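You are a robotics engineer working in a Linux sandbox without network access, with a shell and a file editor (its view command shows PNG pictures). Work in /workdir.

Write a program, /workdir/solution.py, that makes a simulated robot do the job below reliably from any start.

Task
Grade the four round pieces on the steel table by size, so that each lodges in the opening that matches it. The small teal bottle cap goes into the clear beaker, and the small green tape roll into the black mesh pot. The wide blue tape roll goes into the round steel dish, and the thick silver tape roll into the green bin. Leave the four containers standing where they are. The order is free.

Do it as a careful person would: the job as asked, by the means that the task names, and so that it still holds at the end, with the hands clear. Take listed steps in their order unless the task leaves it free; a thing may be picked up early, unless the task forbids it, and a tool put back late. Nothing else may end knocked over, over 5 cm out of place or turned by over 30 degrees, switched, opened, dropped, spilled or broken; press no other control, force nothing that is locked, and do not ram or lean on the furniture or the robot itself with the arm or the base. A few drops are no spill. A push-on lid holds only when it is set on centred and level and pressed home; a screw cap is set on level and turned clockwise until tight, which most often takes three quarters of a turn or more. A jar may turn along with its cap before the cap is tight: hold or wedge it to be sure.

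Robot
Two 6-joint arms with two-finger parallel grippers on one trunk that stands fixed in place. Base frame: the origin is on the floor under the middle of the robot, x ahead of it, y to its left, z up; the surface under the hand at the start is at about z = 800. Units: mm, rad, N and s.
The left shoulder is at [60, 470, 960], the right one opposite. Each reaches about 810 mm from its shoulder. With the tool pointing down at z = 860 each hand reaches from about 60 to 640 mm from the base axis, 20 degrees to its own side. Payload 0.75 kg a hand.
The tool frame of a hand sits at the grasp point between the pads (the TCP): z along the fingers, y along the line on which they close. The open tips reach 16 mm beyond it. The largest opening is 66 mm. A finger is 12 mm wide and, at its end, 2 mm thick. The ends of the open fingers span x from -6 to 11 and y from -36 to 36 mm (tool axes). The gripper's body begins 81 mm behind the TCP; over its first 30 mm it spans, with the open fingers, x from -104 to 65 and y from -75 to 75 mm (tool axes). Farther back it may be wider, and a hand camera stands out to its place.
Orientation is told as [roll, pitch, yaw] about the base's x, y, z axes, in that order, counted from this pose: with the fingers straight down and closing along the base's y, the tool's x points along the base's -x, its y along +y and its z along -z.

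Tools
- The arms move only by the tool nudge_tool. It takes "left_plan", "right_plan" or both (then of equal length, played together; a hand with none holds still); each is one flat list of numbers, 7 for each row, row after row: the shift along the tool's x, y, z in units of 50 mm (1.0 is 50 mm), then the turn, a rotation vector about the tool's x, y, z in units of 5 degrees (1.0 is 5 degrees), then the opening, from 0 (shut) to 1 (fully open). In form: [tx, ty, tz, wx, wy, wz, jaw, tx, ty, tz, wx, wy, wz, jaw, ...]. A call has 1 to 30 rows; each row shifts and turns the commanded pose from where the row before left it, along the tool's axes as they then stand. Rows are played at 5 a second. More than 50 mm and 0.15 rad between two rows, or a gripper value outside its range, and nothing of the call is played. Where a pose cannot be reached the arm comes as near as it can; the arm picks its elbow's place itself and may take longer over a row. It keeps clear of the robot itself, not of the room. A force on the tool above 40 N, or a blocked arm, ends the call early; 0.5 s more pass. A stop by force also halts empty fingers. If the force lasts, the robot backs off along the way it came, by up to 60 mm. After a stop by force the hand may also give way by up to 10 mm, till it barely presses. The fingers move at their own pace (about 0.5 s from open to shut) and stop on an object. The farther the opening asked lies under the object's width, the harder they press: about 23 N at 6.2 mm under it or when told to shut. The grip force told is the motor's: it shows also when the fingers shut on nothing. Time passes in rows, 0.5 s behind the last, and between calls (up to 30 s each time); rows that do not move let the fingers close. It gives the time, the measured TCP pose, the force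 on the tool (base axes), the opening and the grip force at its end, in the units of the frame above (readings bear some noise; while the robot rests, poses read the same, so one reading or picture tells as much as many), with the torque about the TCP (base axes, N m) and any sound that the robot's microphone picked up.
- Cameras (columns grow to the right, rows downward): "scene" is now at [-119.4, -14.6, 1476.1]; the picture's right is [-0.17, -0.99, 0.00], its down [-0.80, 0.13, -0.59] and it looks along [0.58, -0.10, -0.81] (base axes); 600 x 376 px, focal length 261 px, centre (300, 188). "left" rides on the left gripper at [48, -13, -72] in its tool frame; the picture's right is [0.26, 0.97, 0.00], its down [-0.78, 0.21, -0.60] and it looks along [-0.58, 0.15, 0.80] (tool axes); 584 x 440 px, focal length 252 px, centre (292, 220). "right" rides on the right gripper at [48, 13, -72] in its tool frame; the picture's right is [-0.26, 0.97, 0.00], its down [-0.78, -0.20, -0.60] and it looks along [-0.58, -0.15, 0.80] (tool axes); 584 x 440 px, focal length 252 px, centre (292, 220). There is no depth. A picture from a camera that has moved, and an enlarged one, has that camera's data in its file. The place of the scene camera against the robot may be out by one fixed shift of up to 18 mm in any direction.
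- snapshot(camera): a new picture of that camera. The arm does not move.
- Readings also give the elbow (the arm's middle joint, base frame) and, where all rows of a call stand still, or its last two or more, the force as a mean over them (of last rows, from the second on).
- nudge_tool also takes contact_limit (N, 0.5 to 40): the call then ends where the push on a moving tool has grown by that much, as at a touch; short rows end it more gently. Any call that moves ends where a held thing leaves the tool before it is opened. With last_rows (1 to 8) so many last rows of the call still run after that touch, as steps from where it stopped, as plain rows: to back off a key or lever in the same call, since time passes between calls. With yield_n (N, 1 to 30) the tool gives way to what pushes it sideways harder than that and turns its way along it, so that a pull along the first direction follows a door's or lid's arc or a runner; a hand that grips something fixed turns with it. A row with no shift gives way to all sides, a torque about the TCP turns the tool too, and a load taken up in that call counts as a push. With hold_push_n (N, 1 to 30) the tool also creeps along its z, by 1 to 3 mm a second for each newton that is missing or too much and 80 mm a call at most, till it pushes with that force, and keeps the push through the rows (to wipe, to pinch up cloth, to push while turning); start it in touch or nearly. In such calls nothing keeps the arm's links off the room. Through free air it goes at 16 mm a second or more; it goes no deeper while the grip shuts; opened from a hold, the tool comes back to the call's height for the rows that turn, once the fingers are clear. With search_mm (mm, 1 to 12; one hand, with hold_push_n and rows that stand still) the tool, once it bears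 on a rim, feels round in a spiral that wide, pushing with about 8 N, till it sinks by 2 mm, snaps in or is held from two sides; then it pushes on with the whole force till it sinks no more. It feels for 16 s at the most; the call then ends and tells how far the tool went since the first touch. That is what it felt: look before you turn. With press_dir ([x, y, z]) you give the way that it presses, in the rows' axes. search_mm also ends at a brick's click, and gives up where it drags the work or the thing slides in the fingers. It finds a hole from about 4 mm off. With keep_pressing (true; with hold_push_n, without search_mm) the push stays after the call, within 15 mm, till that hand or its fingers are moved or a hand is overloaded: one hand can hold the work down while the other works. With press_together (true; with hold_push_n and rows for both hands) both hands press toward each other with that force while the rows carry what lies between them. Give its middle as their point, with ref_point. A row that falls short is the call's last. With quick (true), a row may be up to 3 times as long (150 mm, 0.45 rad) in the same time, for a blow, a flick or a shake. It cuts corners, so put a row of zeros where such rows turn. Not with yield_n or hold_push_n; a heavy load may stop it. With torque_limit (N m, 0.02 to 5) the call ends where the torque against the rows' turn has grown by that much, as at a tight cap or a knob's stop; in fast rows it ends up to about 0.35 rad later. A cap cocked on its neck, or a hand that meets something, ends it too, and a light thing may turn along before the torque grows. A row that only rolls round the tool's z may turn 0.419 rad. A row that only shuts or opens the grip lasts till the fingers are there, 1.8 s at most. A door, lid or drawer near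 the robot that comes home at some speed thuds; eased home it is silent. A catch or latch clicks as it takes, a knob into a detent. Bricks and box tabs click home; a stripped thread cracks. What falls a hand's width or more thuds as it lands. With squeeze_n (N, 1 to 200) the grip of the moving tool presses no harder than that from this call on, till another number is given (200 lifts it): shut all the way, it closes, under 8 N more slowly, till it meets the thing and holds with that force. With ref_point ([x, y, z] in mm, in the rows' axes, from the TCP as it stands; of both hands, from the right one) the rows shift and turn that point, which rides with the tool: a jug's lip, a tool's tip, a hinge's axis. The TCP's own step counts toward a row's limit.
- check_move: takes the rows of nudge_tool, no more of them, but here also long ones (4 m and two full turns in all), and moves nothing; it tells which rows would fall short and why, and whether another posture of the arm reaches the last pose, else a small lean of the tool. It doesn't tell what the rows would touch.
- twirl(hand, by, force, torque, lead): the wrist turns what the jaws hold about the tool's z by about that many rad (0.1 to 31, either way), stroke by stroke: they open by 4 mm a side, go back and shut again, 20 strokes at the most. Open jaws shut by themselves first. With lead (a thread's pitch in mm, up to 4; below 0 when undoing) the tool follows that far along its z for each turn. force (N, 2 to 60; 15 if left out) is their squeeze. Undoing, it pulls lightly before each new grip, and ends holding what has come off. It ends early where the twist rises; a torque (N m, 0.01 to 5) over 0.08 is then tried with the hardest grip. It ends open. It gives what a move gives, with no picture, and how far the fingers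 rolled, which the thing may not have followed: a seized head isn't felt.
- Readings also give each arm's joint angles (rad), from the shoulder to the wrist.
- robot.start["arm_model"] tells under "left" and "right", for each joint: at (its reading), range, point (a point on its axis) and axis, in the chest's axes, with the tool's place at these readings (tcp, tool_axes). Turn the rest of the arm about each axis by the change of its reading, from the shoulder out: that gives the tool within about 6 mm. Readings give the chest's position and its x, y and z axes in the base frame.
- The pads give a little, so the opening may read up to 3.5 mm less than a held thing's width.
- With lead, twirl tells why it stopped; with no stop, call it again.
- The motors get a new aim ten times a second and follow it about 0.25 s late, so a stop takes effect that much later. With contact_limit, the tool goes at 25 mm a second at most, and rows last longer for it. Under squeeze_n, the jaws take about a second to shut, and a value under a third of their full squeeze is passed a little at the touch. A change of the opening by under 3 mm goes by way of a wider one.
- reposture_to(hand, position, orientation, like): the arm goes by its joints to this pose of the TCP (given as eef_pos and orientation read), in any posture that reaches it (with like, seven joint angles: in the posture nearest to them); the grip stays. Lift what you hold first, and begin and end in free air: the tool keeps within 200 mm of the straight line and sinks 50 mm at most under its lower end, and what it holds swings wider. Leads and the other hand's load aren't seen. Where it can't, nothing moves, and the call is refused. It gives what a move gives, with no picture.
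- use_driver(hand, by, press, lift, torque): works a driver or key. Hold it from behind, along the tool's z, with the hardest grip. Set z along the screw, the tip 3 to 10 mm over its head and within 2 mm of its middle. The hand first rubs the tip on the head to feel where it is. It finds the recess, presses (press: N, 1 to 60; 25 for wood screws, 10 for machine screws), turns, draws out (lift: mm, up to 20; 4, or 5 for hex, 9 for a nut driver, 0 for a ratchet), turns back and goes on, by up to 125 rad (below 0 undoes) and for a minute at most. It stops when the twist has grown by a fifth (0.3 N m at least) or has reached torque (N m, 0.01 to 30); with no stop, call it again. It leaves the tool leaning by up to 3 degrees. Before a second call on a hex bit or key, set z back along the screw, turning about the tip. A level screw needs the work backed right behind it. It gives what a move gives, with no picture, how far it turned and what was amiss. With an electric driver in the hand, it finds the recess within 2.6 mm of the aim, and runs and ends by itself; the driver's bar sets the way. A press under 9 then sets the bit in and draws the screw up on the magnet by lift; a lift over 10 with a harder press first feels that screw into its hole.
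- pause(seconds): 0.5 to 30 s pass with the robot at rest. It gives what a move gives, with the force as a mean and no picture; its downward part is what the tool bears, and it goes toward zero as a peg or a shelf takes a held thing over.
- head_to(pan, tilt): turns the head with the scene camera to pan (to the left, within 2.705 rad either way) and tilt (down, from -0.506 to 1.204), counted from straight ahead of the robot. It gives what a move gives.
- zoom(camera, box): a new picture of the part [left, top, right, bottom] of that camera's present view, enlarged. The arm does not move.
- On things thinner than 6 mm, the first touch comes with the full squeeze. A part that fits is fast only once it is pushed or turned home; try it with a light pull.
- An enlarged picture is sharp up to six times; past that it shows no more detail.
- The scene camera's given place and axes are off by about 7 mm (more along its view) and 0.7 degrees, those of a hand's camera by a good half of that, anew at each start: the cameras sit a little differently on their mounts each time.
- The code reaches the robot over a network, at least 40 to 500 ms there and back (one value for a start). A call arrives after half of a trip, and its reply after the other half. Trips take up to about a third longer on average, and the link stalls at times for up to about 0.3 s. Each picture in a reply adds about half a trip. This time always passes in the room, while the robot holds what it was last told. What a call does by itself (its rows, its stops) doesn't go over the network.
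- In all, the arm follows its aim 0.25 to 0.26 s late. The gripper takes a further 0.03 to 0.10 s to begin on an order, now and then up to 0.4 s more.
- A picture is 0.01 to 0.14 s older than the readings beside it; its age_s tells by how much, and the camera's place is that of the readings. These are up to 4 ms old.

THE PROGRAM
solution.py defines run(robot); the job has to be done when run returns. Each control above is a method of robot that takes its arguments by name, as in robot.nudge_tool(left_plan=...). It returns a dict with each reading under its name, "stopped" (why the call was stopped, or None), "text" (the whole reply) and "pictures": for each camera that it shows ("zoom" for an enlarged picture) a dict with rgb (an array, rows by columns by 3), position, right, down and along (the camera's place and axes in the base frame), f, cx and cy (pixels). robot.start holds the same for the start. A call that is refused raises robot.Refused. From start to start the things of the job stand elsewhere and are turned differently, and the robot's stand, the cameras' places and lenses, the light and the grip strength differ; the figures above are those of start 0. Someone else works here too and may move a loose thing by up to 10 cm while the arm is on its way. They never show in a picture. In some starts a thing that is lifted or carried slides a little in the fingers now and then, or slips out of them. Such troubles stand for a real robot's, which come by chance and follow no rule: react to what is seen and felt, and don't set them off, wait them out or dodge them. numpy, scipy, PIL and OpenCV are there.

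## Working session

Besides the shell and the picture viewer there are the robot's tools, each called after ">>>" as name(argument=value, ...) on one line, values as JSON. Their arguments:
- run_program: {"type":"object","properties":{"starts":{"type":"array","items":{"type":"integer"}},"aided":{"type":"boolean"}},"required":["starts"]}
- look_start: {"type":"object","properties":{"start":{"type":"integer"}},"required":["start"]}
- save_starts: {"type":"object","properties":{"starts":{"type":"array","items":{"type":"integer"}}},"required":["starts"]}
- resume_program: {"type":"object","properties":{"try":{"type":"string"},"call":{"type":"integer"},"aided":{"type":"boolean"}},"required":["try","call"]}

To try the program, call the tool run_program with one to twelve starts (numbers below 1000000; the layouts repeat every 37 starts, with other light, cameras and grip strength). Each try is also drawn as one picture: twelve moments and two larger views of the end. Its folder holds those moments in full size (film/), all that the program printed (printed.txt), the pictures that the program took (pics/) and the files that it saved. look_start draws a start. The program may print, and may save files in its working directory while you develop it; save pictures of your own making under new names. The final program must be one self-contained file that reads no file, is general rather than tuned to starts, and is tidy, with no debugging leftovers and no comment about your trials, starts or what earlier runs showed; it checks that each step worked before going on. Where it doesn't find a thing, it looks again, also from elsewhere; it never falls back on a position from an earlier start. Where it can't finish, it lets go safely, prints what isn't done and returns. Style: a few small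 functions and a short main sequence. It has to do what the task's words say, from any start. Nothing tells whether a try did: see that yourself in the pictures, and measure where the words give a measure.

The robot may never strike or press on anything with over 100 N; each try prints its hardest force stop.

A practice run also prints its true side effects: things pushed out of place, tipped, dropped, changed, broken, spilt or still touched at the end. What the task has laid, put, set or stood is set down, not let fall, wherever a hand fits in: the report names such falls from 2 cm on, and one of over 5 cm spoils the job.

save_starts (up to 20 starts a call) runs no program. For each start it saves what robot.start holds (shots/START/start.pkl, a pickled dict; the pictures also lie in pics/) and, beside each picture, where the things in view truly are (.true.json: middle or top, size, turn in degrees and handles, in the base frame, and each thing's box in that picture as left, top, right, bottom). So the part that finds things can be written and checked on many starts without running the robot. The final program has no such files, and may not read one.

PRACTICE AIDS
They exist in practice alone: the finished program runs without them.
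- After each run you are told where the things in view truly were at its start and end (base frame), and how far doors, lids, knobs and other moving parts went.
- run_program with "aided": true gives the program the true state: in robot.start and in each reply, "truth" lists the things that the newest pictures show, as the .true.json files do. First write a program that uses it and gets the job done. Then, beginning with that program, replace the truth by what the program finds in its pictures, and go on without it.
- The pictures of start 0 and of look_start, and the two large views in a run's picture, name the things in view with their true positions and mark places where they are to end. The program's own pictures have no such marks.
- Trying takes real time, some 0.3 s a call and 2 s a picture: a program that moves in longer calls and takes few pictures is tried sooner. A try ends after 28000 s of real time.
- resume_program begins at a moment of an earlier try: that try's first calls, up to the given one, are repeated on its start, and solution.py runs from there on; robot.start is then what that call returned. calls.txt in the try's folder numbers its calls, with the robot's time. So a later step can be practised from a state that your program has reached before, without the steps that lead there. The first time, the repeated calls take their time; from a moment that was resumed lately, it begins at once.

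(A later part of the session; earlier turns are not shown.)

View /tmp/a.png

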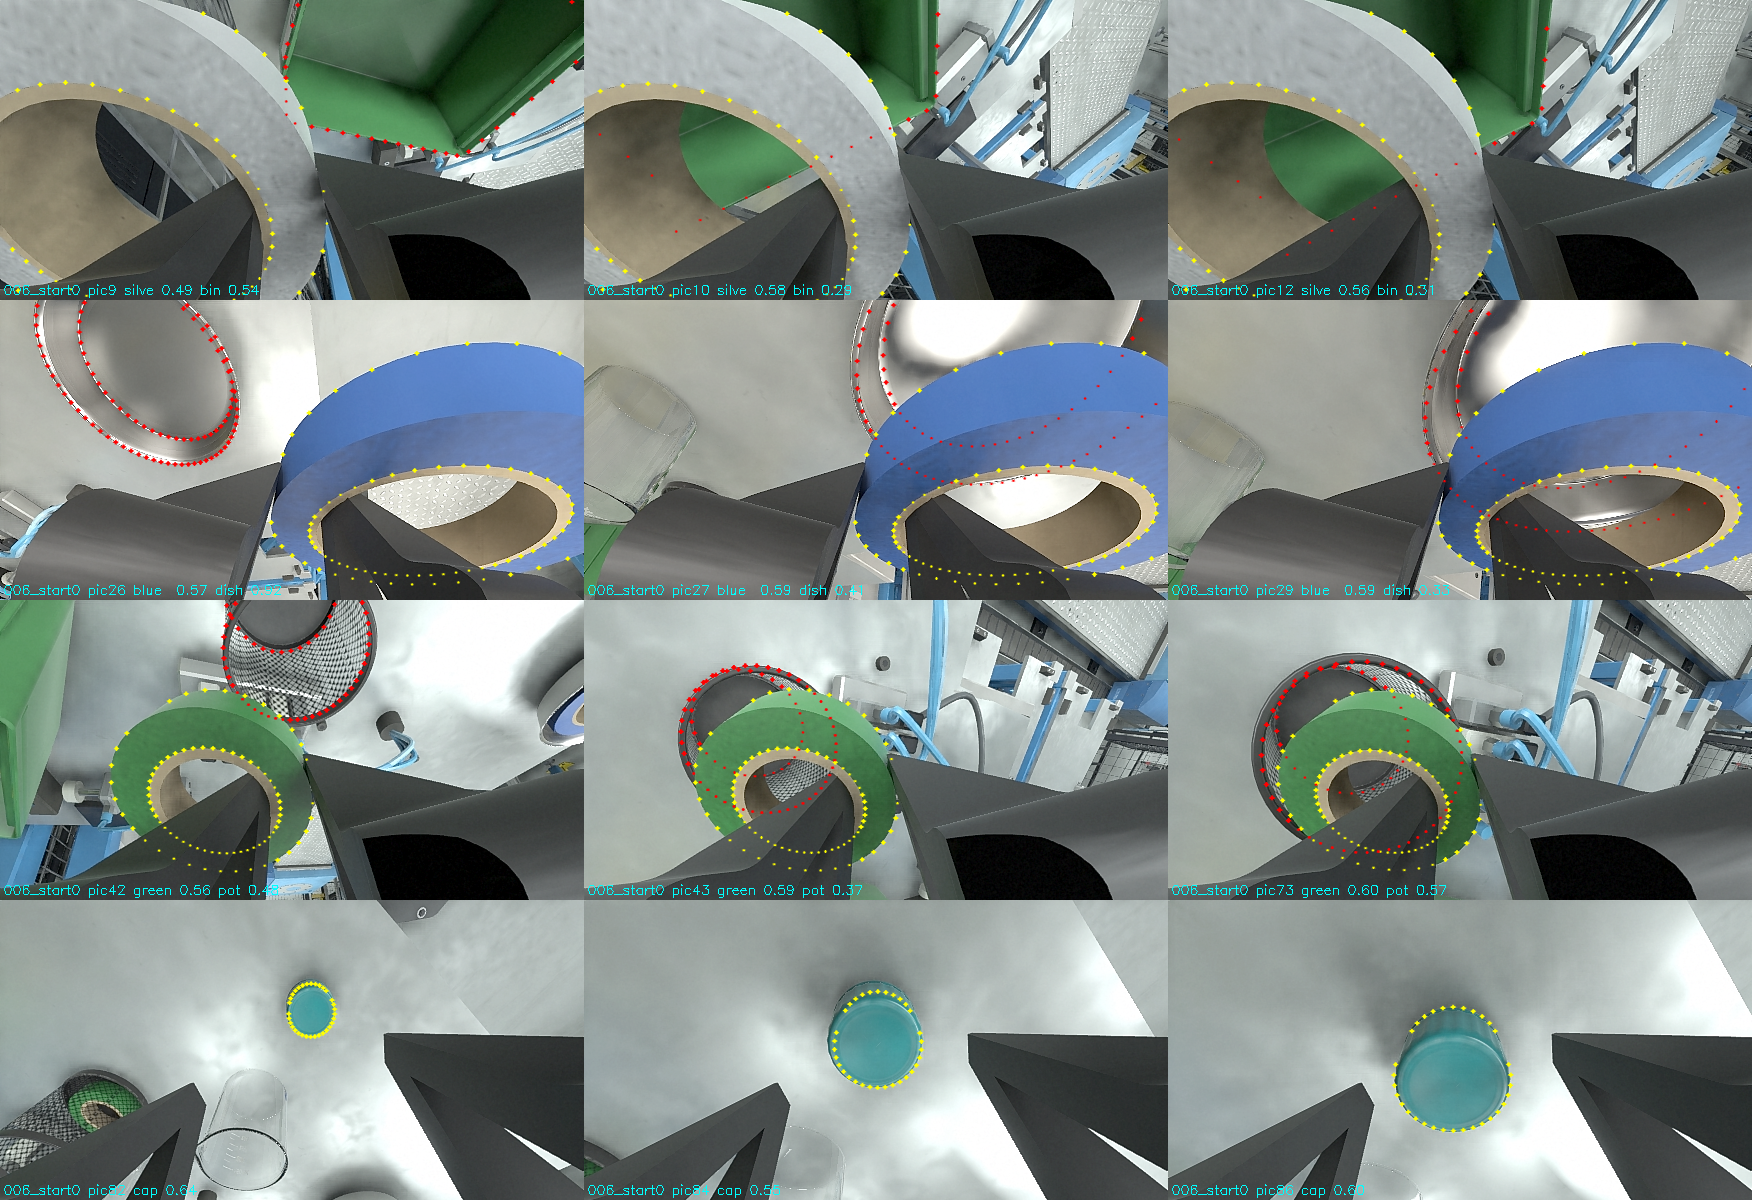

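```bash
cd /workdir; wc -l dev/core.py; sed -n 1,330p dev/core.py
```

```text
692 dev/core.py
"""Sorts the four round pieces on the table into their containers.

Things are found by fitting models of their edges to pictures: all over the table with the scene camera, then with a
hand camera while the hand comes down. Hand poses are chosen on a height map of the table. Lengths are in mm. The
origin of a thing is the middle of its top.
"""
from collections import Counter, namedtuple

import cv2
import numpy as np
from scipy.optimize import minimize
from scipy.spatial.transform import Rotation

TABLE = 800.0
TABLE_MIDDLE, TABLE_SPAN = np.array([490.0, -100.0]), (300, 530)
CRUISE = 955.0  # the lowest point of a travelling hand and its load
FULL_OPENING = 66.0
BLOCKED_FORCE = 15.0
TRIES = 6
UP = np.array([0.0, 0.0, 1.0])
FINGERS_DOWN = np.diag([-1.0, 1.0, -1.0])

Pose = namedtuple("Pose", "position rotation score", defaults=[0.0])
Edge = namedtuple("Edge", "points tangents face other look")
Shape = namedtuple("Shape", "outline height hollow edges step least_score")
Job = namedtuple("Job", "container grip_radius grip_width grip_depth")

JOBS = {
    "silver roll": Job("bin", 48, 19, 22),
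    "blue roll": Job("dish", 47, 17.5, 16),
    "green roll": Job("pot", 24.3, 14, 13),
    "cap": Job("beaker", 0, 39, 15),
}


class Setback(Exception):
    """A step did not work out; the table has to be looked over again."""


# ---------------------------------------------------------------- geometry

def turn(degrees):
    return Rotation.from_rotvec(np.radians(degrees)).as_matrix()


def hand_rotation(yaw, lean, toward):
    """Fingers down and turned by yaw, then leaned so that they point toward that bearing (degrees)."""
    return turn(lean * turn(toward * UP) @ [0, -1, 0]) @ turn(yaw * UP) @ FINGERS_DOWN


def placed(points, pose):
    return pose.position + points @ pose.rotation.T


def circle(radius, z=0.0, count=48):
    angle = np.arange(count) * 2 * np.pi / count
    return np.c_[radius * np.cos(angle), radius * np.sin(angle), np.full(count, z)]


def rectangle(x, y, z):
    return np.array([(x, y, z), (-x, y, z), (-x, -y, z), (x, -y, z)], float)


def lattice(*axes):
    return np.stack(np.meshgrid(*axes), -1).reshape(-1, len(axes))


# ---------------------------------------------------------------- models of the things and the hand

# How an edge looks. Colours are steps in log(red / green) and log(blue / green), from outside to inside.
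LINE, DARK = ("line", 0), ("dark", 0)
TEAL, GREEN, BLUE = ("colour", (-0.7, 0.03)), ("colour", (-0.52, -0.48)), ("colour", (-0.24, 0.45))
CORE_ON_SILVER, CORE_ON_GREEN, CORE_ON_BLUE = ("colour", (0.12, -0.18)), ("colour", (0.64, 0.3)), ("colour", (0.36, -0.63))


def ring(radius, z, look, face=(0, 0), other=(0, 0), count=48):
    """A round edge that shows where just one of its two faces does; these are given as (outward, upward)."""
    out = circle(1, 0, count)
    normals = [a * out + b * UP for a, b in (face, other)]
    return Edge(circle(radius, z, count), np.cross(UP, out) * (face[1] * other[0] or 1), *normals, look)


def straight(start, end, face, other, look, spacing):
    """A straight edge that shows where just one of its two faces does; these are given by their normals."""
    run = np.subtract(end, start)
    count = int(np.linalg.norm(run) / spacing)
    points = start + (np.arange(count)[:, None] + 0.5) / count * run
    tangent = run * np.sign(run @ np.cross(face, other))
    return Edge(points, *(np.tile(vector, (count, 1)) for vector in (tangent, face, other)), look)


def joined(*edges):
    return Edge(*(np.concatenate(part) for part in list(zip(*edges))[:4]), edges[0].look)


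def cylinder(radius, top, foot, look):
    return joined(ring(radius, top, look, (0, 1), (1, 0), 32), ring(radius, foot, look, (0, -1), (1, 0), 32))


def flanks(radius, height):
    facets, ridges = circle(1, 0, 20), circle(radius, 0, 40)[1::2]
    return joined(*(straight(point, point - height * UP, face, other, LINE, 14)
                    for point, face, other in zip(ridges, facets, np.roll(facets, -1, 0))))


def bin_edges():
    back, front = (0, 1, -0.03), (0, -1, -0.06)
    edges = [((-74, 116, 0), (74, 116, 0), UP, back), ((-69, 112.5, -125), (69, 112.5, -125), -UP, back),
             ((-71, -120, -61.5), (71, -120, -61.5), UP, front), ((-69, -112.5, -125), (69, -112.5, -125), -UP, front)]
    for s in (-1, 1):
        side, top_back, top_front = (s, 0, -0.04), (74 * s, 116, 0), (74 * s, -120, 0)
        foot_back, foot_front = (69 * s, 112.5, -125), (69 * s, -112.5, -125)
        edges += [(top_back, top_front, UP, side), (foot_back, foot_front, -UP, side),
                  (top_back, foot_back, back, side), (top_front, foot_front, front, side)]
    return joined(*(straight(*edge, GREEN, 18) for edge in edges))


# In the order of searching: what is found is left out of the picture for the fainter things after it.
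SHAPES = {
    "blue roll": Shape(circle(56), 25, [], [cylinder(56, 0, -25, BLUE), ring(41, 0, CORE_ON_BLUE, (0, 1))], 3, 0.4),
    "silver roll": Shape(circle(57.5), 48, [], [cylinder(57.5, 0, -48, LINE), ring(41, 0, CORE_ON_SILVER, (0, 1))], 3, 0.5),
    "green roll": Shape(circle(31, 0, 28), 19, [], [cylinder(31, 0, -19, GREEN), ring(20.6, 0, CORE_ON_GREEN, (0, 1))], 3, 0.4),
    "cap": Shape(circle(19.7, 0, 20), 24, [], [cylinder(19, -1, -24.5, TEAL)], 3, 0.4),
    "bin": Shape(rectangle(75, 120, 0), 125, [rectangle(67, 110, -120)], [bin_edges()], 9, 0.4),
    "dish": Shape(circle(74), 42, [circle(r, z) for r, z in ((72, -10), (69, -20), (66, -30), (63, -35))],
                  [joined(ring(73.3, -0.5, LINE, count=64), ring(63, -30, LINE, (-1, 0.3)), ring(64, -31, LINE, (1, -0.3)))],
                  2.5, 0.5),
    "pot": Shape(circle(41), 97, [circle(37, -92)],
                 [ring(39.4, -3.5, ("dark line", 4.5)), ring(39.4, -3.5, LINE), cylinder(41, -90, -96, DARK)], 2.5, 0.4),
    "beaker": Shape(circle(36), 94, [circle(33.5, -90)],
                    [ring(34.6, 0, ("dark line", 1.3)), ring(34.6, 0, LINE), flanks(34.6, 94)], 2, 0.45),
}


def hull(name):
    shape = SHAPES[name]
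    return np.vstack([shape.outline, shape.outline - shape.height * UP])


def finger(opening, side, backs):
    """The corners of a finger's cross-sections so far back from its tip, in tool axes."""
    corners = []
    for back in backs:
        inner, outer = opening / 2 + 0.085 * back, opening / 2 + min(1.56 + 0.43 * back, 26)
        near, far = 8.9 + 0.2 * back, -0.8 - 0.33 * back
        corners += [(x, side * y, 16 - back) for x, y in ((near, outer), (near, inner), (far, inner), (far, outer))]
    return np.array(corners)


def finger_edges(opening):
    edges = []
    for side in (-1, 1):
        tip, root = finger(opening, side, [0]), finger(opening, side, [40])
        edges += [(tip[0], root[0], (1, 0, 0), (0, side, 0.4)), (tip[2], root[2], (0, -side, 0), (-1, 0, 0.3)),
                  (tip[0], tip[2], (0, -side, 0), UP)]
    return [joined(*(straight(*edge, DARK, 2) for edge in edges))]


def fingers(opening):
    return np.vstack([finger(opening, side, range(0, 61, 4)) for side in (-1, 1)])


def hand_body(sign):
    """Points on the fingers' roots, their rail, the camera and the housing, in tool axes."""
    return np.vstack([lattice([-30, 0, 27], [-36, 0, 36], [-50]),
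                      lattice(np.linspace(-40, 25, 4), np.linspace(-77, 77, 9), [-78, -105]),
                      lattice([35, 62], -13 * sign + np.array([-13, 13]), [-70, -100]),
                      lattice([-120, -95, -67], [-22, 0, 22], [-88])])


# ---------------------------------------------------------------- seeing

class View:
    """A picture with its camera: brightness and colour in logs, the way its edges run, and which parts count."""

    def __init__(self, picture):
        red, green, blue = np.moveaxis(np.log(picture["rgb"].astype(np.float32) + 10), 2, 0)
        self.shades = np.dstack([(red + green + blue) / 3, red - green, blue - green])
        smooth = cv2.GaussianBlur(self.shades[..., 0], (0, 0), 0.6)
        across, down = cv2.Sobel(smooth, -1, 1, 0), cv2.Sobel(smooth, -1, 0, 1)
        energy = cv2.GaussianBlur(across ** 2 + down ** 2, (0, 0), 1.5)
        self.grain = np.dstack([across ** 2 - down ** 2, 2 * across * down]) / (energy + 3 * np.median(energy) + 1e-6)[..., None]
        self.clear = np.ones_like(red)
        self.origin = np.array(picture["position"], float)
        self.axes = np.array([picture["right"], picture["down"], picture["along"]], float)
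        self.f = float(picture["f"])
        self.centre = np.array([picture["cx"], picture["cy"]], np.float32) - 0.5

    def hide(self, points):
        local = (points - self.origin) @ self.axes.T
        if local[:, 2].max() > 5:
            outline = cv2.convexHull(np.int32(self.centre + self.f * local[:, :2] / np.maximum(local[:, 2:], 5)))
            cv2.fillConvexPoly(self.clear, outline, 0)
            cv2.polylines(self.clear, [outline], True, 0, 5)

    def blurred(self, step, position):
        """The layers, blurred to suit a search in such steps at that place, and the blur in pixels."""
        blur = float(max(0.9, 0.4 * step * self.f / np.linalg.norm(position - self.origin)))
        return [np.dstack([cv2.GaussianBlur(layer, (0, 0), blur), self.clear]) for layer in (self.shades, self.grain)], blur


def evidence(look, layers, u, v, du, dv, reach):
    """How strongly an edge of that look shows at (u, v) across (du, dv), and whether these spots are in view."""
    kind, value = look
    shades, grain = layers
    if kind == "line":
        on = cv2.remap(grain, u, v, cv2.INTER_LINEAR)
        return on[..., 0] * (du * du - dv * dv) + on[..., 1] * 2 * du * dv, on[..., 2] > 0.9
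    inside, outside = (cv2.remap(shades, u + k * du, v + k * dv, cv2.INTER_LINEAR) for k in (reach, -reach))
    step = inside - outside
    if kind == "colour":
        red, blue = np.float32(value / np.dot(value, value))
        along = step[..., 1] * red + step[..., 2] * blue
        strength = (along - abs(step[..., 1] * blue - step[..., 2] * red)) * (along < 2.2)
    elif kind == "dark":
        strength = -step[..., 0]
    else:
        strength = 2 * (np.minimum(inside[..., 0], outside[..., 0]) - cv2.remap(shades, u, v, cv2.INTER_LINEAR)[..., 0])
    strength = np.maximum(strength, 0)
    return strength / (strength + 0.3), np.minimum(inside[..., 3], outside[..., 3]) > 0.9


def match(view, layers, blur, edges, positions, rotation):
    """How well the picture shows these edges at each of the positions, from 0 to about 1."""
    places = np.float32((positions - view.origin) @ view.axes.T)
    total = seen = wanted = 0
    for edge in edges:
        points, tangents, face, other = (np.float32(part @ (view.axes @ rotation).T) for part in edge[:4])
        side = np.float32(places @ face.T + (points * face).sum(1) <= 0) - (places @ other.T + (points * other).sum(1) < 0)
        depth = np.maximum(places[:, 2:] + points[:, 2], 5)
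        x, y = (places[:, :1] + points[:, 0]) / depth, (places[:, 1:2] + points[:, 1]) / depth
        du, dv = tangents[:, 1] - y * tangents[:, 2], x * tangents[:, 2] - tangents[:, 0]
        unit = side / np.sqrt(du * du + dv * dv + 1e-9)
        reach = 2 * blur + (edge.look[1] / 2 * view.f / depth if edge.look[0] == "dark line" else 0)
        u, v = view.centre[0] + view.f * x, view.centre[1] + view.f * y
        strength, clear = evidence(edge.look, layers, u, v, du * unit, dv * unit, reach)
        total += (abs(side) * clear * strength).sum(1)
        seen += (abs(side) * clear).sum(1)
        wanted += abs(side).sum(1)
    return total / (0.75 * seen + 0.25 * wanted + 1)


def fit(view, edges, step, guess, span, turns=((0, 0, 0),), slack=(0, 0, 0)):
    """The best pose for the edges within span of the guess, from a grid search with these turns, then refined.

    Slack is the turn in degrees about the thing's own axes that the refining may take as likely."""
    axes = [np.arange(-(reach // size), reach // size + 1) * size for reach, size in zip(span, (step, step, 1.5 * step))]
    positions = guess.position + lattice(*axes)
    layers, blur = view.blurred(step, guess.position)
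    best = guess._replace(score=-1)
    for rotation in guess.rotation @ turn(turns):
        for part in np.array_split(positions, len(positions) // 2000 + 1):
            scores = match(view, layers, blur, edges, part, rotation)
            if scores.max() > best.score:
                best = Pose(part[scores.argmax()], rotation, scores.max())
    free = np.diag([8, 8, 8, *slack])[np.flatnonzero([8, 8, 8, *slack])]
    amounts = np.zeros(len(free))

    def moved(amounts):
        change = amounts @ free
        return best.position + change[:3], best.rotation @ turn(change[3:])

    def cost(amounts):
        position, rotation = moved(amounts)
        return 0.005 * amounts @ amounts - match(view, layers, blur, edges, position[None], rotation)[0]

    for size in (step, step / 3):
        layers, blur = view.blurred(size, best.position)
        simplex = amounts + np.vstack([np.zeros(len(free)), np.eye(len(free)) * size / 8])
        result = minimize(cost, amounts, method="Nelder-Mead", options=dict(initial_simplex=simplex, xatol=0.01, fatol=1e-3))
        amounts = result.x
    return Pose(*moved(amounts), -result.fun)


def locate(view, name, guess, span, any_turn=False, tilt=0):
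    """Where the thing is near the guess, or None if it doesn't show there."""
    shape = SHAPES[name]
    yaws = [0] if name != "bin" else np.arange(0, 360, 7.5) if any_turn else [-5, 0, 5]
    pose = fit(view, shape.edges, shape.step, guess, span, np.outer(yaws, UP), (tilt, tilt, 5 * (name == "bin")))
    return pose if pose.score > shape.least_score else None


def standing(name, xy, rotation=np.eye(3)):
    return Pose(np.array([*xy[:2], TABLE + SHAPES[name].height]), rotation)


def scene_view(robot):
    """The middle of the scene camera's view, put together from four enlarged pictures."""
    whole = robot.start["pictures"]["scene"]
    height, width = np.array(whole["rgb"].shape[:2]) * whole["f"] / 900
    tiles = [[robot.zoom(camera="scene", box=[left, top, left + width, top + height])["pictures"]["zoom"]
              for left in (whole["cx"] - width, whole["cx"])] for top in (whole["cy"] - height, whole["cy"])]
    return View(dict(tiles[0][0], rgb=np.vstack([np.hstack([tile["rgb"] for tile in row]) for row in tiles])))


def on_table(view, name, guess, span):
    """Where the thing stands on the table by the scene camera, or None."""
    pose = locate(view, name, guess, (*span, 0), any_turn=True)
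    if pose is None:
        return None
    view.hide(placed(hull(name), pose))
    ray = pose.position - view.origin
    return pose._replace(position=view.origin + ray * (guess.position[2] - view.origin[2]) / ray[2])


def survey(robot):
    view = scene_view(robot)
    found = {name: on_table(view, name, standing(name, TABLE_MIDDLE), TABLE_SPAN) for name in SHAPES}
    return {name: pose for name, pose in found.items() if pose}


# ---------------------------------------------------------------- an arm

class Arm:
    """One arm. Its joints are soft, so every move starts from the measured pose and is repeated until it is there."""

    def __init__(self, robot, side):
        self.robot, self.side, self.sign = robot, side, 1 if side == "left" else -1
        self.shoulder = np.add(robot.start["chest position"], robot.start["arm_model"][side]["point"][1])
        self.body = hand_body(self.sign)
        self.level = np.eye(3)  # from the hand's turn as read to its turn as seen
        self.shift = np.zeros(3)  # from where the scene camera puts a thing to where this hand finds it
        self.mount_errors = []  # from where the camera sees the fingers to where they are read, in tool axes
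        self.jaw, self.load, self.grip, self.taken_from = FULL_OPENING, None, None, None
        self.read(robot.start)
        camera = View(robot.start["pictures"][side])
        self.camera = Pose((camera.origin - self.position) @ self.rotation, camera.axes @ self.rotation)

    @property
    def rotation(self):
```

```bash
cd /workdir; sed -n 330,800p dev/core.py; cat dev/tail.py; cat dev/build.sh; cat dev/show.py
```

```text
    def rotation(self):
        return self.level @ self.read_rotation

    def read(self, reply):
        self.position = np.array(reply[self.side + "_eef_pos"], float)
        self.read_rotation = Rotation.from_euler("xyz", reply[self.side + "_orientation"]).as_matrix() @ FINGERS_DOWN
        self.opening = reply[self.side + "_opening"]
        self.blocked = bool(reply.get("stopped")) or reply[self.side + "_ft_force"][2] > BLOCKED_FORCE

    def play(self, rows):
        plan = [float(value) for row in rows for value in (*row, self.jaw / FULL_OPENING)]
        self.read(self.robot.nudge_tool(**{self.side + "_plan": plan}))
        if self.load and self.opening < JOBS[self.load].grip_width / 2:
            lost, self.load = self.load, None
            raise Setback(f"the {lost} slipped out of the fingers")

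    def nudge(self, position, rotation, row_length=35):
        way = position - self.position
        twist = np.degrees(Rotation.from_matrix(self.rotation.T @ rotation).as_rotvec())
        count = int(min(30, max(np.linalg.norm(way) / row_length, np.linalg.norm(twist) / 6.5) + 1))
        self.play([(*(way @ self.read_rotation @ turn(twist * row / count) / 50 / count), *(twist / 5 / count))
                   for row in range(count)])

    def move(self, position, rotation):
        for _ in range(4):
            if np.linalg.norm(position - self.position) < 6 and np.allclose(rotation, self.rotation, atol=0.03):
                break
            self.nudge(position, rotation)

    def lower(self, position, rotation, step):
        """Comes down to the position in steps, and stops where something is in the way."""
        for _ in range(25):
            self.nudge(np.array([*position[:2], max(position[2], self.position[2] - step)]), rotation, step / 2)
            if self.blocked or self.position[2] < position[2] + 2:
                break
        return self.position[2] - position[2]

    def set_jaw(self, opening):
        self.jaw = min(opening, FULL_OPENING)
        self.play(np.zeros((3, 6)))

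    def load_points(self):
        return placed(hull(self.load), self.grip) if self.load else np.zeros((0, 3))

    def cruise_height(self, rotation):
        return CRUISE - (np.vstack([fingers(self.opening), self.body, self.load_points()]) @ rotation[2]).min()

    def rise(self):
        height = self.cruise_height(self.rotation)
        if self.position[2] < height - 10:
            self.move(np.array([*self.position[:2], height]), self.rotation)

    def park(self):
        self.rise()
        self.move(np.array([250, 450 * self.sign, 1120]), FINGERS_DOWN)

    def bearing(self, position):
        return np.degrees(np.arctan2(*(position - self.shoulder)[1::-1]))

    def strain(self, positions, rotations):
        """A cost for poses near full stretch; endless beyond it and where the wrist would have to flip."""
        axis = rotations[..., 2]
        wrist = positions - 200 * axis - self.shoulder
        distance, flat = np.linalg.norm(wrist, axis=-1), np.linalg.norm(wrist[..., :2], axis=-1)
        forearm = np.arctan2(wrist[..., 2], flat) - np.arccos(np.minimum(distance / 606, 1))
        bend = (axis * wrist)[..., :2].sum(-1) / flat * np.sin(forearm) - axis[..., 2] * np.cos(forearm)
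        return np.where((distance < 586) & (bend > 0.25), 0.5 * np.maximum(distance - 560, 0), np.inf)

    def look(self):
        """A picture from this hand with the fingers and their load left out; notes how the load sits in them."""
        view = View(self.robot.snapshot(camera=self.side)["pictures"][self.side])
        self.read_rotation = view.axes.T @ self.camera.rotation
        self.position = view.origin - self.read_rotation @ self.camera.position
        tool = Pose(self.position, self.rotation)
        view.axes, view.origin = view.axes @ self.level.T, placed(self.camera.position, tool)
        if not self.load and self.opening > 40:
            seen = fit(view, finger_edges(self.opening), 1.5, tool, (12, 12, 12))
            if seen.score > 0.45:
                self.mount_errors.append((tool.position - seen.position) @ tool.rotation)
        if self.mount_errors:
            view.origin += tool.rotation @ np.median(self.mount_errors, 0)
        for side in (-1, 1):
            view.hide(placed(finger(self.opening, side, [0, 57, 68]), tool))
        if self.load:
            guess = Pose(placed(self.grip.position, tool), tool.rotation @ self.grip.rotation)
            seen = locate(view, self.load, guess, (9, 9, 9), tilt=8)
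            if seen:
                self.grip = Pose((seen.position - tool.position) @ tool.rotation, tool.rotation.T @ seen.rotation)
            view.hide(placed(self.load_points(), tool))
        return view


# ---------------------------------------------------------------- choosing hand poses

class HeightMap:
    """The heights on the table, cell by square millimetre, with every thing grown sideways and upward."""
    CORNER, SIZE = np.array([-200, -1000]), (1300, 1800)

    def __init__(self, things, sideways, upward):
        heights = np.full(self.SIZE, TABLE, np.float32)
        for name in sorted(things, key=JOBS.__contains__):
            for outline in (SHAPES[name].outline, *SHAPES[name].hollow):
                points = placed(outline, things[name])
                cv2.fillConvexPoly(heights, self.cells(points)[:, ::-1].copy(), points[:, 2].max() + upward)
        disc = np.hypot(*np.mgrid[-15:16, -15:16]) <= sideways
        self.heights = cv2.dilate(heights, np.uint8(disc))

    def cells(self, points):
        return np.int32(np.round(points[:, :2] - self.CORNER))

    def lowest(self, positions, points):
        """How low these points, given from the TCP, can come straight down with the TCP over each position."""
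        stride = np.array([self.SIZE[1], 1])
        index = (self.cells(positions) @ stride)[:, None] + np.int32(np.round(points[:, :2])) @ stride
        return (self.heights.take(index, mode="clip") - points[:, 2]).max(1)


def release_opening(piece):
    """Wide enough that the piece cannot jam between the fingers as it tips."""
    job = JOBS[piece]
    return np.hypot(job.grip_width, job.grip_depth) + 4


def plan_release(arm, piece, grip, things, maps):
    """The cost, the place of the piece in its container's axes and the hand's rotation for the shortest fall."""
    job, container = JOBS[piece], things[JOBS[piece].container]
    floor = SHAPES[job.container].hollow[-1]
    room = floor[:, :2].max(0) - SHAPES[piece].outline[:, 0].max()
    spots = lattice(np.linspace(-1, 1, 7), np.linspace(-1, 1, 7))
    centre = placed(-SHAPES[piece].height / 2 * UP, grip)
    near = np.vstack([placed(hull(piece), grip), fingers((job.grip_width + release_opening(piece)) / 2)])
    rest = container.position[2] + floor[0, 2] + SHAPES[piece].height / 2
    targets = placed(np.c_[spots * room, np.zeros(len(spots))], container)
    bearing = arm.bearing(container.position + arm.shift)
    best = (np.inf, None, None)
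    for yaw, lean, toward in lattice(range(-90, 91, 15), range(0, 61, 5), range(-40, 41, 20)):
        rotation = hand_rotation(bearing + yaw, lean, bearing + toward)
        tilt = np.degrees(np.arccos(np.clip((rotation @ grip.rotation)[2, 2], -1, 1)))
        if tilt > 45 or (lean == 0 and toward != 0):
            continue
        positions = targets - rotation @ centre
        positions[:, 2] = CRUISE - (near @ rotation[2]).min()
        cost = arm.strain(positions + arm.shift * (1, 1, 0), rotation)
        if np.isinf(cost).all():
            continue
        positions[:, 2] = np.maximum(maps[0].lowest(positions, near @ rotation.T), maps[1].lowest(positions, arm.body @ rotation.T))
        centres = positions + rotation @ centre
        cost += centres[:, 2] - rest + 4 * (spots ** 2).sum(1) + 0.03 * abs(yaw) + 0.03 * abs(toward) + 0.1 * tilt
        cost[centres[:, 2] > container.position[2] + 15] = np.inf
        if cost.min() < best[0]:
            best = (cost.min(), centres[cost.argmin()] - container.position, rotation)
    return best


def grip_pose(arm, piece, lean):
    """The piece in tool axes as the leaning fingers take it: across its middle, or by its wall beside the camera."""
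    job, rotation = JOBS[piece], hand_rotation(0, lean, 0).T
    return Pose(np.array([4, arm.sign * job.grip_radius, 11]) + (job.grip_depth - 5) * rotation[:, 2], rotation)


def pick_opening(piece):
    return min(JOBS[piece].grip_width + 28, FULL_OPENING)


def height_maps(things, piece):
    """A tight map for the fingers and their load, and a roomy one for the rest of the hand."""
    others = {name: pose for name, pose in things.items() if name != piece}
    return HeightMap(others, 3.5, 0), HeightMap(others, 13, 6)


def plan_grasp(arm, piece, things):
    """The grip and the hand's rotation that keep clear of the neighbours and suit the container best."""
    maps, top = height_maps(things, piece), things[piece].position
    bearing = arm.bearing(top + arm.shift)
    hand = np.vstack([fingers(pick_opening(piece)), arm.body])
    best = (np.inf, None, None)
    for lean in range(0, 46, 5):
        grip, options = grip_pose(arm, piece, lean), []
        for yaw in range(-105, 106, 15):
            rotation = hand_rotation(bearing + yaw, lean, bearing + yaw)
            position = top - rotation @ grip.position
            above = np.array([*position[:2], arm.cruise_height(rotation) + SHAPES[piece].height - JOBS[piece].grip_depth])
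            tight, roomy = (max(0, heights.lowest(position[None], hand @ rotation.T)[0] - position[2]) for heights in maps)
            strain = arm.strain(np.array([position, above]) + arm.shift * (1, 1, 0), rotation).max()
            options.append((strain + 20 * tight + roomy + 0.05 * abs(yaw) + 0.3 * lean, rotation))
        cost, rotation = min(options, key=lambda option: option[0])
        if cost < best[0]:
            cost += plan_release(arm, piece, grip, things, maps)[0]
        if cost < best[0]:
            best = (cost, grip, rotation)
    return best


# ---------------------------------------------------------------- steps

def view_from_above(arm, target, distance):
    """Brings the hand camera to where it sees the target past the fingers and their load, and takes a picture."""
    aside = arm.load is not None and JOBS[arm.load].grip_radius > 40
    ray = np.array([-0.25, -0.45 * arm.sign, 1] if aside else [-0.18 if arm.load else -0.28, 0, 1])
    bearing, options = arm.bearing(target), []
    for lean in range(0, 51, 5):
        rotation = hand_rotation(bearing, lean, bearing)
        nearest, way = target - rotation @ arm.camera.position, -rotation @ ray / np.linalg.norm(ray)
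        position = nearest + way * max(distance, (arm.cruise_height(rotation) - nearest[2]) / way[2])
        options.append((arm.strain(position, rotation) + 0.2 * lean, position, rotation))
    cost, position, rotation = min(options, key=lambda option: option[0])
    if np.isinf(cost):
        raise Setback(f"the {arm.side} hand cannot get a view of the place")
    arm.rise()
    arm.move(position, rotation)
    return arm.look()


def sight(arm, name, guess, view, span, whole):
    """Finds a thing on the table in a hand's picture; a large one in full view also tells how the hand leans."""
    levelling = whole and SHAPES[name].outline[:, 0].max() > 50
    seen = locate(view, name, guess, span, tilt=5 if levelling else 0)
    if seen and levelling:
        righting = turn(np.degrees(np.cross(seen.rotation[:, 2], UP)))
        arm.level = righting @ arm.level
        seen = Pose(arm.position + righting @ (seen.position - arm.position), righting @ seen.rotation, seen.score)
    return seen


def first_sight(arm, name, things, span):
    guess = things[name]._replace(position=things[name].position + arm.shift)
    view = view_from_above(arm, guess.position, max(160, 2.4 * SHAPES[name].outline.max()))
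    seen = sight(arm, name, guess, view, (span, span, 24), whole=True)
    if not seen:
        raise Setback(f"the {name} is not where it was seen")
    arm.shift = seen.position - things[name].position
    return seen


def home_in(arm, name, seen, rotation, offset):
    """Comes down to just over a thing, looking on the way. Offset gives the goal of the TCP from the thing's origin."""
    hidden = name in ("bin", "dish")
    arm.move(np.array([*(seen.position + offset())[:2], arm.cruise_height(rotation)]), rotation)
    for gap in (45, 25, 10, 8, 8, 8):
        height = seen.position[2] + gap - (np.vstack([fingers(arm.opening), arm.load_points()]) @ rotation[2]).min()
        goal = np.array([*(seen.position + offset())[:2], min(height, arm.position[2] + 3)])
        if arm.lower(goal, rotation, 40) > 8:
            raise Setback(f"something is in the way over the {name}")
        span = 9 if hidden else 24 if gap == 45 else 12
        again = sight(arm, name, seen, arm.look(), (span, span, span / 2), whole=name in JOBS and gap == 45)
        if not again and not hidden:
            raise Setback(f"the {name} is no longer under the hand")
        seen = again or seen
        if gap <= 10 and np.linalg.norm((seen.position + offset() - arm.position)[:2]) < 2.5:
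            break
    return seen.position + offset()


def pick(arm, piece, things):
    arm.set_jaw(FULL_OPENING)
    seen = first_sight(arm, piece, things, 60)
    cost, grip, rotation = plan_grasp(arm, piece, things)
    if np.isinf(cost):
        raise Setback(f"the {arm.side} hand cannot take the {piece} to its container")
    arm.set_jaw(pick_opening(piece))
    goal = home_in(arm, piece, seen, rotation, lambda: -rotation @ grip.position)
    if arm.lower(goal, rotation, 12) > 6:
        raise Setback(f"the fingers did not get down to the {piece}")
    arm.set_jaw(0)
    if abs(arm.opening - JOBS[piece].grip_width) > 5:
        arm.set_jaw(pick_opening(piece))
        raise Setback(f"the fingers missed the {piece}")
    arm.load, arm.grip, arm.taken_from = piece, grip, Pose(arm.position, rotation)
    arm.rise()


def let_go(arm):
    piece, arm.load = arm.load, None
    arm.set_jaw(release_opening(piece))
    arm.rise()


def put_back(arm):
    position, rotation, _ = arm.taken_from
    arm.rise()
    arm.move(np.array([*position[:2], arm.cruise_height(rotation)]), rotation)
    arm.lower(position, rotation, 12)
    let_go(arm)


def place(arm, things):
    piece, name = arm.load, JOBS[arm.load].container
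    seen = first_sight(arm, name, things, 36)
    cost, spot, rotation = plan_release(arm, piece, arm.grip, things, height_maps(things, piece))
    if np.isinf(cost):
        put_back(arm)
        raise Setback(f"the {arm.side} hand cannot reach into the {name}")
    goal = home_in(arm, name, seen, rotation, lambda: spot - rotation @ placed(-SHAPES[piece].height / 2 * UP, arm.grip))
    now = on_table(scene_view(arm.robot), name, things[name], (110, 110))
    if now and np.linalg.norm(now.position - things[name].position) > 15:
        raise Setback(f"the {name} has been moved")
    if arm.lower(goal, rotation, 12) > 12:
        raise Setback(f"the {piece} did not go down into the {name}")
    let_go(arm)


def is_inside(piece, things):
    container = things[JOBS[piece].container]
    offset = (things[piece].position - container.position) @ container.rotation
    return (abs(offset[:2]) < SHAPES[JOBS[piece].container].outline[:, :2].max(0) - 12).all()


def look_for(arms, name, spots):
    """Looks for a thing with the hand cameras, spot by spot, and tells where it stands as the scene camera would."""
    for spot in spots:
        guess = standing(name, spot)
        arm = min(arms, key=lambda arm: (arm.load is not None, np.linalg.norm(guess.position - arm.shoulder)))
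        seen = locate(view_from_above(arm, guess.position + arm.shift, 280), name, guess, (150, 150, 18), any_turn=True)
        arm.park()
        if seen:
            return standing(name, seen.position - arm.shift, seen.rotation)
    raise Setback(f"the {name} is nowhere to be seen")


def sort_piece(arms, piece, things, fresh):
    """Makes one go at a piece, unless it is seen to be in its container; tells whether it is."""
    container = JOBS[piece].container
    arm = next((arm for arm in arms if arm.load), None)
    for name in (container,) if arm else (container, piece):
        if name not in fresh:
            known = [things[other].position for other in (container, name) if other in things]
            things[name] = look_for(arms, name, [*known, *lattice([360, 580], [-450, -200, 50, 280])])
    if not arm:
        if is_inside(piece, things):
            return True
        arm = min(arms, key=lambda arm: max(np.linalg.norm((things[name].position - arm.shoulder)[:2]) + extra
                                            for name, extra in ((piece, 50), (container, 0))))
        pick(arm, piece, things)
    place(arm, things)
    return False


def run(robot):
    arms = [Arm(robot, side) for side in ("left", "right")]
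    robot.head_to(pan=-0.15, tilt=0.85)
    things, done, tries, fresh = {}, set(), Counter(), None
    for piece in JOBS:
        while piece not in done and tries[piece] < TRIES:
            tries[piece] += 1
            try:
                if fresh is None:
                    for arm in arms:
                        arm.park()
                    fresh = survey(robot)
                    things.update(fresh)
                if sort_piece(arms, piece, things, fresh):
                    done.add(piece)
                    continue
            except Setback as setback:
                print(f"Trying again: {setback}.")
            fresh = None
    for arm in arms:
        if arm.load:
            put_back(arm)
        arm.park()
    for piece in JOBS:
        if piece not in done:
            print(f"Not done: the {piece} is not in the {JOBS[piece].container}.")


# ================= development logging (not part of the final program) =================
import pickle as _pk, time as _time, traceback as _tb
_LOG, _TXT, _STATE = [], [], dict(truth=None, pic=0, clock=0, calls=0)
_NAMES = dict(zip(['cap','beaker','green roll','pot','blue roll','dish','silver roll','bin'],['lid','lab beaker','insulating tape','pen pot','masking tape','steel parts dish','duct tape','green parts bin']))
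def _say(*a): _TXT.append('%5.1f #%d ' % (_STATE['clock'], _STATE['calls']) + ' '.join(str(np.round(x, 1)) if isinstance(x, (np.ndarray, float, np.floating)) else str(x) for x in a))
def _true(name):
    t = [t for t in _STATE['truth'] or [] if t['name'] == _NAMES[name]]
    return t[0] if t else None
class _Proxy:
    def __init__(s, robot): s._r = robot; s.start = robot.start; s.Refused = robot.Refused
    def __getattr__(s, k):
        def call(**kw):
            r = getattr(s._r, k)(**kw); _STATE['calls'] += 1
            _STATE['clock'] = r.get('clock', _STATE['clock'])
            if r.get('pictures'):
                _STATE['pic'] += 1; _STATE['truth'] = r.get('truth')
                for p in r['pictures'].values(): p['index'] = _STATE['pic']
            if k == 'nudge_tool':
                h = 'left' if 'left_plan' in kw else 'right'
                snd = [l for l in r['text'].split('\n') if 'sound' in l.lower() or 'heard' in l.lower()]
                _say('   nudge', h[0], len(kw[h + '_plan']) // 7, np.array(r[h + '_eef_pos']), np.degrees(r[h + '_orientation']), 'F', np.array(r[h + '_ft_force']), 'open', r[h + '_opening'], r['stopped'] or '', *snd)
            return r
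        return call
_init0 = View.__init__
def _init(s, picture):
    _init0(s, picture); s.index = picture.get('index', 0)
View.__init__ = _init
_fit0 = fit
def fit(view, edges, step, guess, span, turns=((0, 0, 0),), slack=(0, 0, 0)):
    t0 = _time.process_time(); r = _fit0(view, edges, step, guess, span, turns, slack)
    name = next((n for n in SHAPES if SHAPES[n].edges is edges), 'fingers')
    t = _true(name) if name in SHAPES else None
    _LOG.append(dict(name=name, index=view.index, big=view.f > 500, origin=view.origin.copy(), axes=view.axes.copy(), f=view.f, centre=view.centre, clear=cv2.imencode('.png', np.uint8(view.clear))[1], guess=tuple(guess), span=span, turns=turns, slack=slack, result=tuple(r), truth=_STATE['truth'], clock=_STATE['clock']))
    extra = ['vs true', r.position - np.r_[t['centre'][:2], t['foot_top_z'][1]]] if t else []
    _say(' fit', 'scene' if view.f > 500 else 'hand', 'pic%d' % view.index, name, 'score %.2f' % r.score, r.position, 'moved', r.position - guess.position if span[0] < 200 else '', *extra, '%.1fs' % (_time.process_time() - t0))
    return r
def _wrap(name):
    f = globals()[name]
    def g(*a, **k):
        _say(name, *[x for x in a if isinstance(x, str)])
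        try: r = f(*a, **k)
        except Setback as e:
            _say('SETBACK', name, e); raise
        if name == 'plan_grasp' and r[1] is not None: _say('plan', r[0], 'lean', np.degrees(np.arccos(min(1, -r[2][2, 2]))))
        if name == 'first_sight': _say('shift', a[0].shift, 'level', np.degrees(Rotation.from_matrix(a[0].level).as_rotvec()), 'mount', np.median(a[0].mount_errors, 0) if a[0].mount_errors else None)
        if name == 'home_in':
            arm = a[0]; _say('homed', a[1], 'goal', r, 'off', r - arm.position, 'level', np.degrees(Rotation.from_matrix(arm.level).as_rotvec()))
            if arm.load and _true(arm.load) and _true(a[1]):
                c = placed(-SHAPES[arm.load].height / 2 * UP, arm.grip); want = r + a[3] @ c - _LAST[0].position
                _say('CHECK', a[1], 'grip', arm.grip.position, 'want', want[:2], 'true', np.subtract(_true(arm.load)['centre'], _true(a[1])['centre'])[:2], 'believed', (arm.position + arm.rotation @ c - _LAST[0].position), 'true z', _true(arm.load)['centre'][2] - _true(a[1])['foot_top_z'][1])
        return r
    globals()[name] = g
_LAST = [None]
_sight0 = sight
def sight(*a, **k):
    r = _sight0(*a, **k); _LAST[0] = r or _LAST[0]; return r
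for _n in ('survey', 'first_sight', 'plan_grasp', 'home_in', 'pick', 'place', 'let_go', 'put_back', 'look_for'): _wrap(_n)
_run0 = run
def run(robot):
    t0 = _time.time()
    try: _run0(_Proxy(robot))
    except Exception:
        _say(_tb.format_exc()); print(_tb.format_exc()[-600:])
    finally:
        print('clock %.0f real %.0f calls %d' % (_STATE['clock'], _time.time() - t0, _STATE['calls']))
        open('log.txt', 'w').write('\n'.join(_TXT) + '\n'); _pk.dump(_LOG, open('log.pkl', 'wb'))
#!/bin/bash
cat /workdir/dev/core.py /workdir/dev/tail.py > /workdir/solution.py
import sys,pickle,glob,json
from core import *
from PIL import Image
def pics(run): return sorted(f for f in glob.glob(run+'/pics/*.png') if not f.split('/')[-1].startswith('000_'))
def load(run,e,P=None):
    P=P or pics(run);rd=lambda i:np.array(Image.open(P[i-1]).convert('RGB'))
    i=e['index'];rgb=np.vstack([np.hstack([rd(i),rd(i+1)]),np.hstack([rd(i+2),rd(i+3)])]) if e['big'] else rd(i)
    v=View(dict(rgb=rgb,position=e['origin'],right=e['axes'][0],down=e['axes'][1],along=e['axes'][2],f=e['f'],cx=e['centre'][0]+.5,cy=e['centre'][1]+.5))
    v.clear=np.float32(cv2.imdecode(e['clear'],0));v.rgb=rgb;return v
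def draw(im,v,edges,pose,col):
    for ed in edges:
        P=placed(ed.points,pose);d=P-v.origin
        side=1*((d*(ed.face@pose.rotation.T)).sum(1)<=0)-((d*(ed.other@pose.rotation.T)).sum(1)<0)
        l=d@v.axes.T;uv=v.centre+v.f*l[:,:2]/np.maximum(l[:,2:],5)
        for (a,b),s in zip(uv,side):
            if s and 0<=a<im.shape[1] and 0<=b<im.shape[0]: cv2.circle(im,(int(a*8),int(b*8)),(14 if v.clear[int(b),int(a)] else 5),col,-1,cv2.LINE_AA,3)
def sheet(items,cols=3,out='/tmp/a.png',scale=1,crop=300):
    ims=[]
    for run,i in items:
        L=[e for e in pickle.load(open(run+'/log.pkl','rb')) if e['index']==i];v=load(run,L[-1]);im=(255*(v.rgb/255)**.75).astype('uint8');txt='%s pic%d'%(run.split('/')[-1],i)
        for e in L:
            if e['name']=='fingers':continue
            v.clear=np.float32(cv2.imdecode(e['clear'],0));draw(im,v,SHAPES[e['name']].edges,Pose(*e['result']),(255,0,0) if e['name'] not in JOBS else (255,255,0));txt+=' %s %.2f'%(e['name'][:5],e['result'][2])
        im=cv2.resize(im,(584,366),interpolation=cv2.INTER_AREA) if L[-1]['big'] and cols>1 else im
        if cols>1: im=im[:crop]
        im=im.copy();cv2.putText(im,txt,(3,im.shape[0]-6),0,.45,(0,255,255),1);ims.append(im)
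    while len(ims)%cols:ims.append(ims[0]*0)
    M=np.vstack([np.hstack(ims[k:k+cols]) for k in range(0,len(ims),cols)]);Image.fromarray(cv2.resize(M,None,fx=scale,fy=scale,interpolation=cv2.INTER_AREA)).save(out)
if __name__=='__main__':
    items=[]
    for a in sys.argv[2:]:
        r,l=a.split(':');items+=[('/workdir/runs/'+r,int(i)) for i in l.split(',')]
    sheet(items,int(sys.argv[1]))
```

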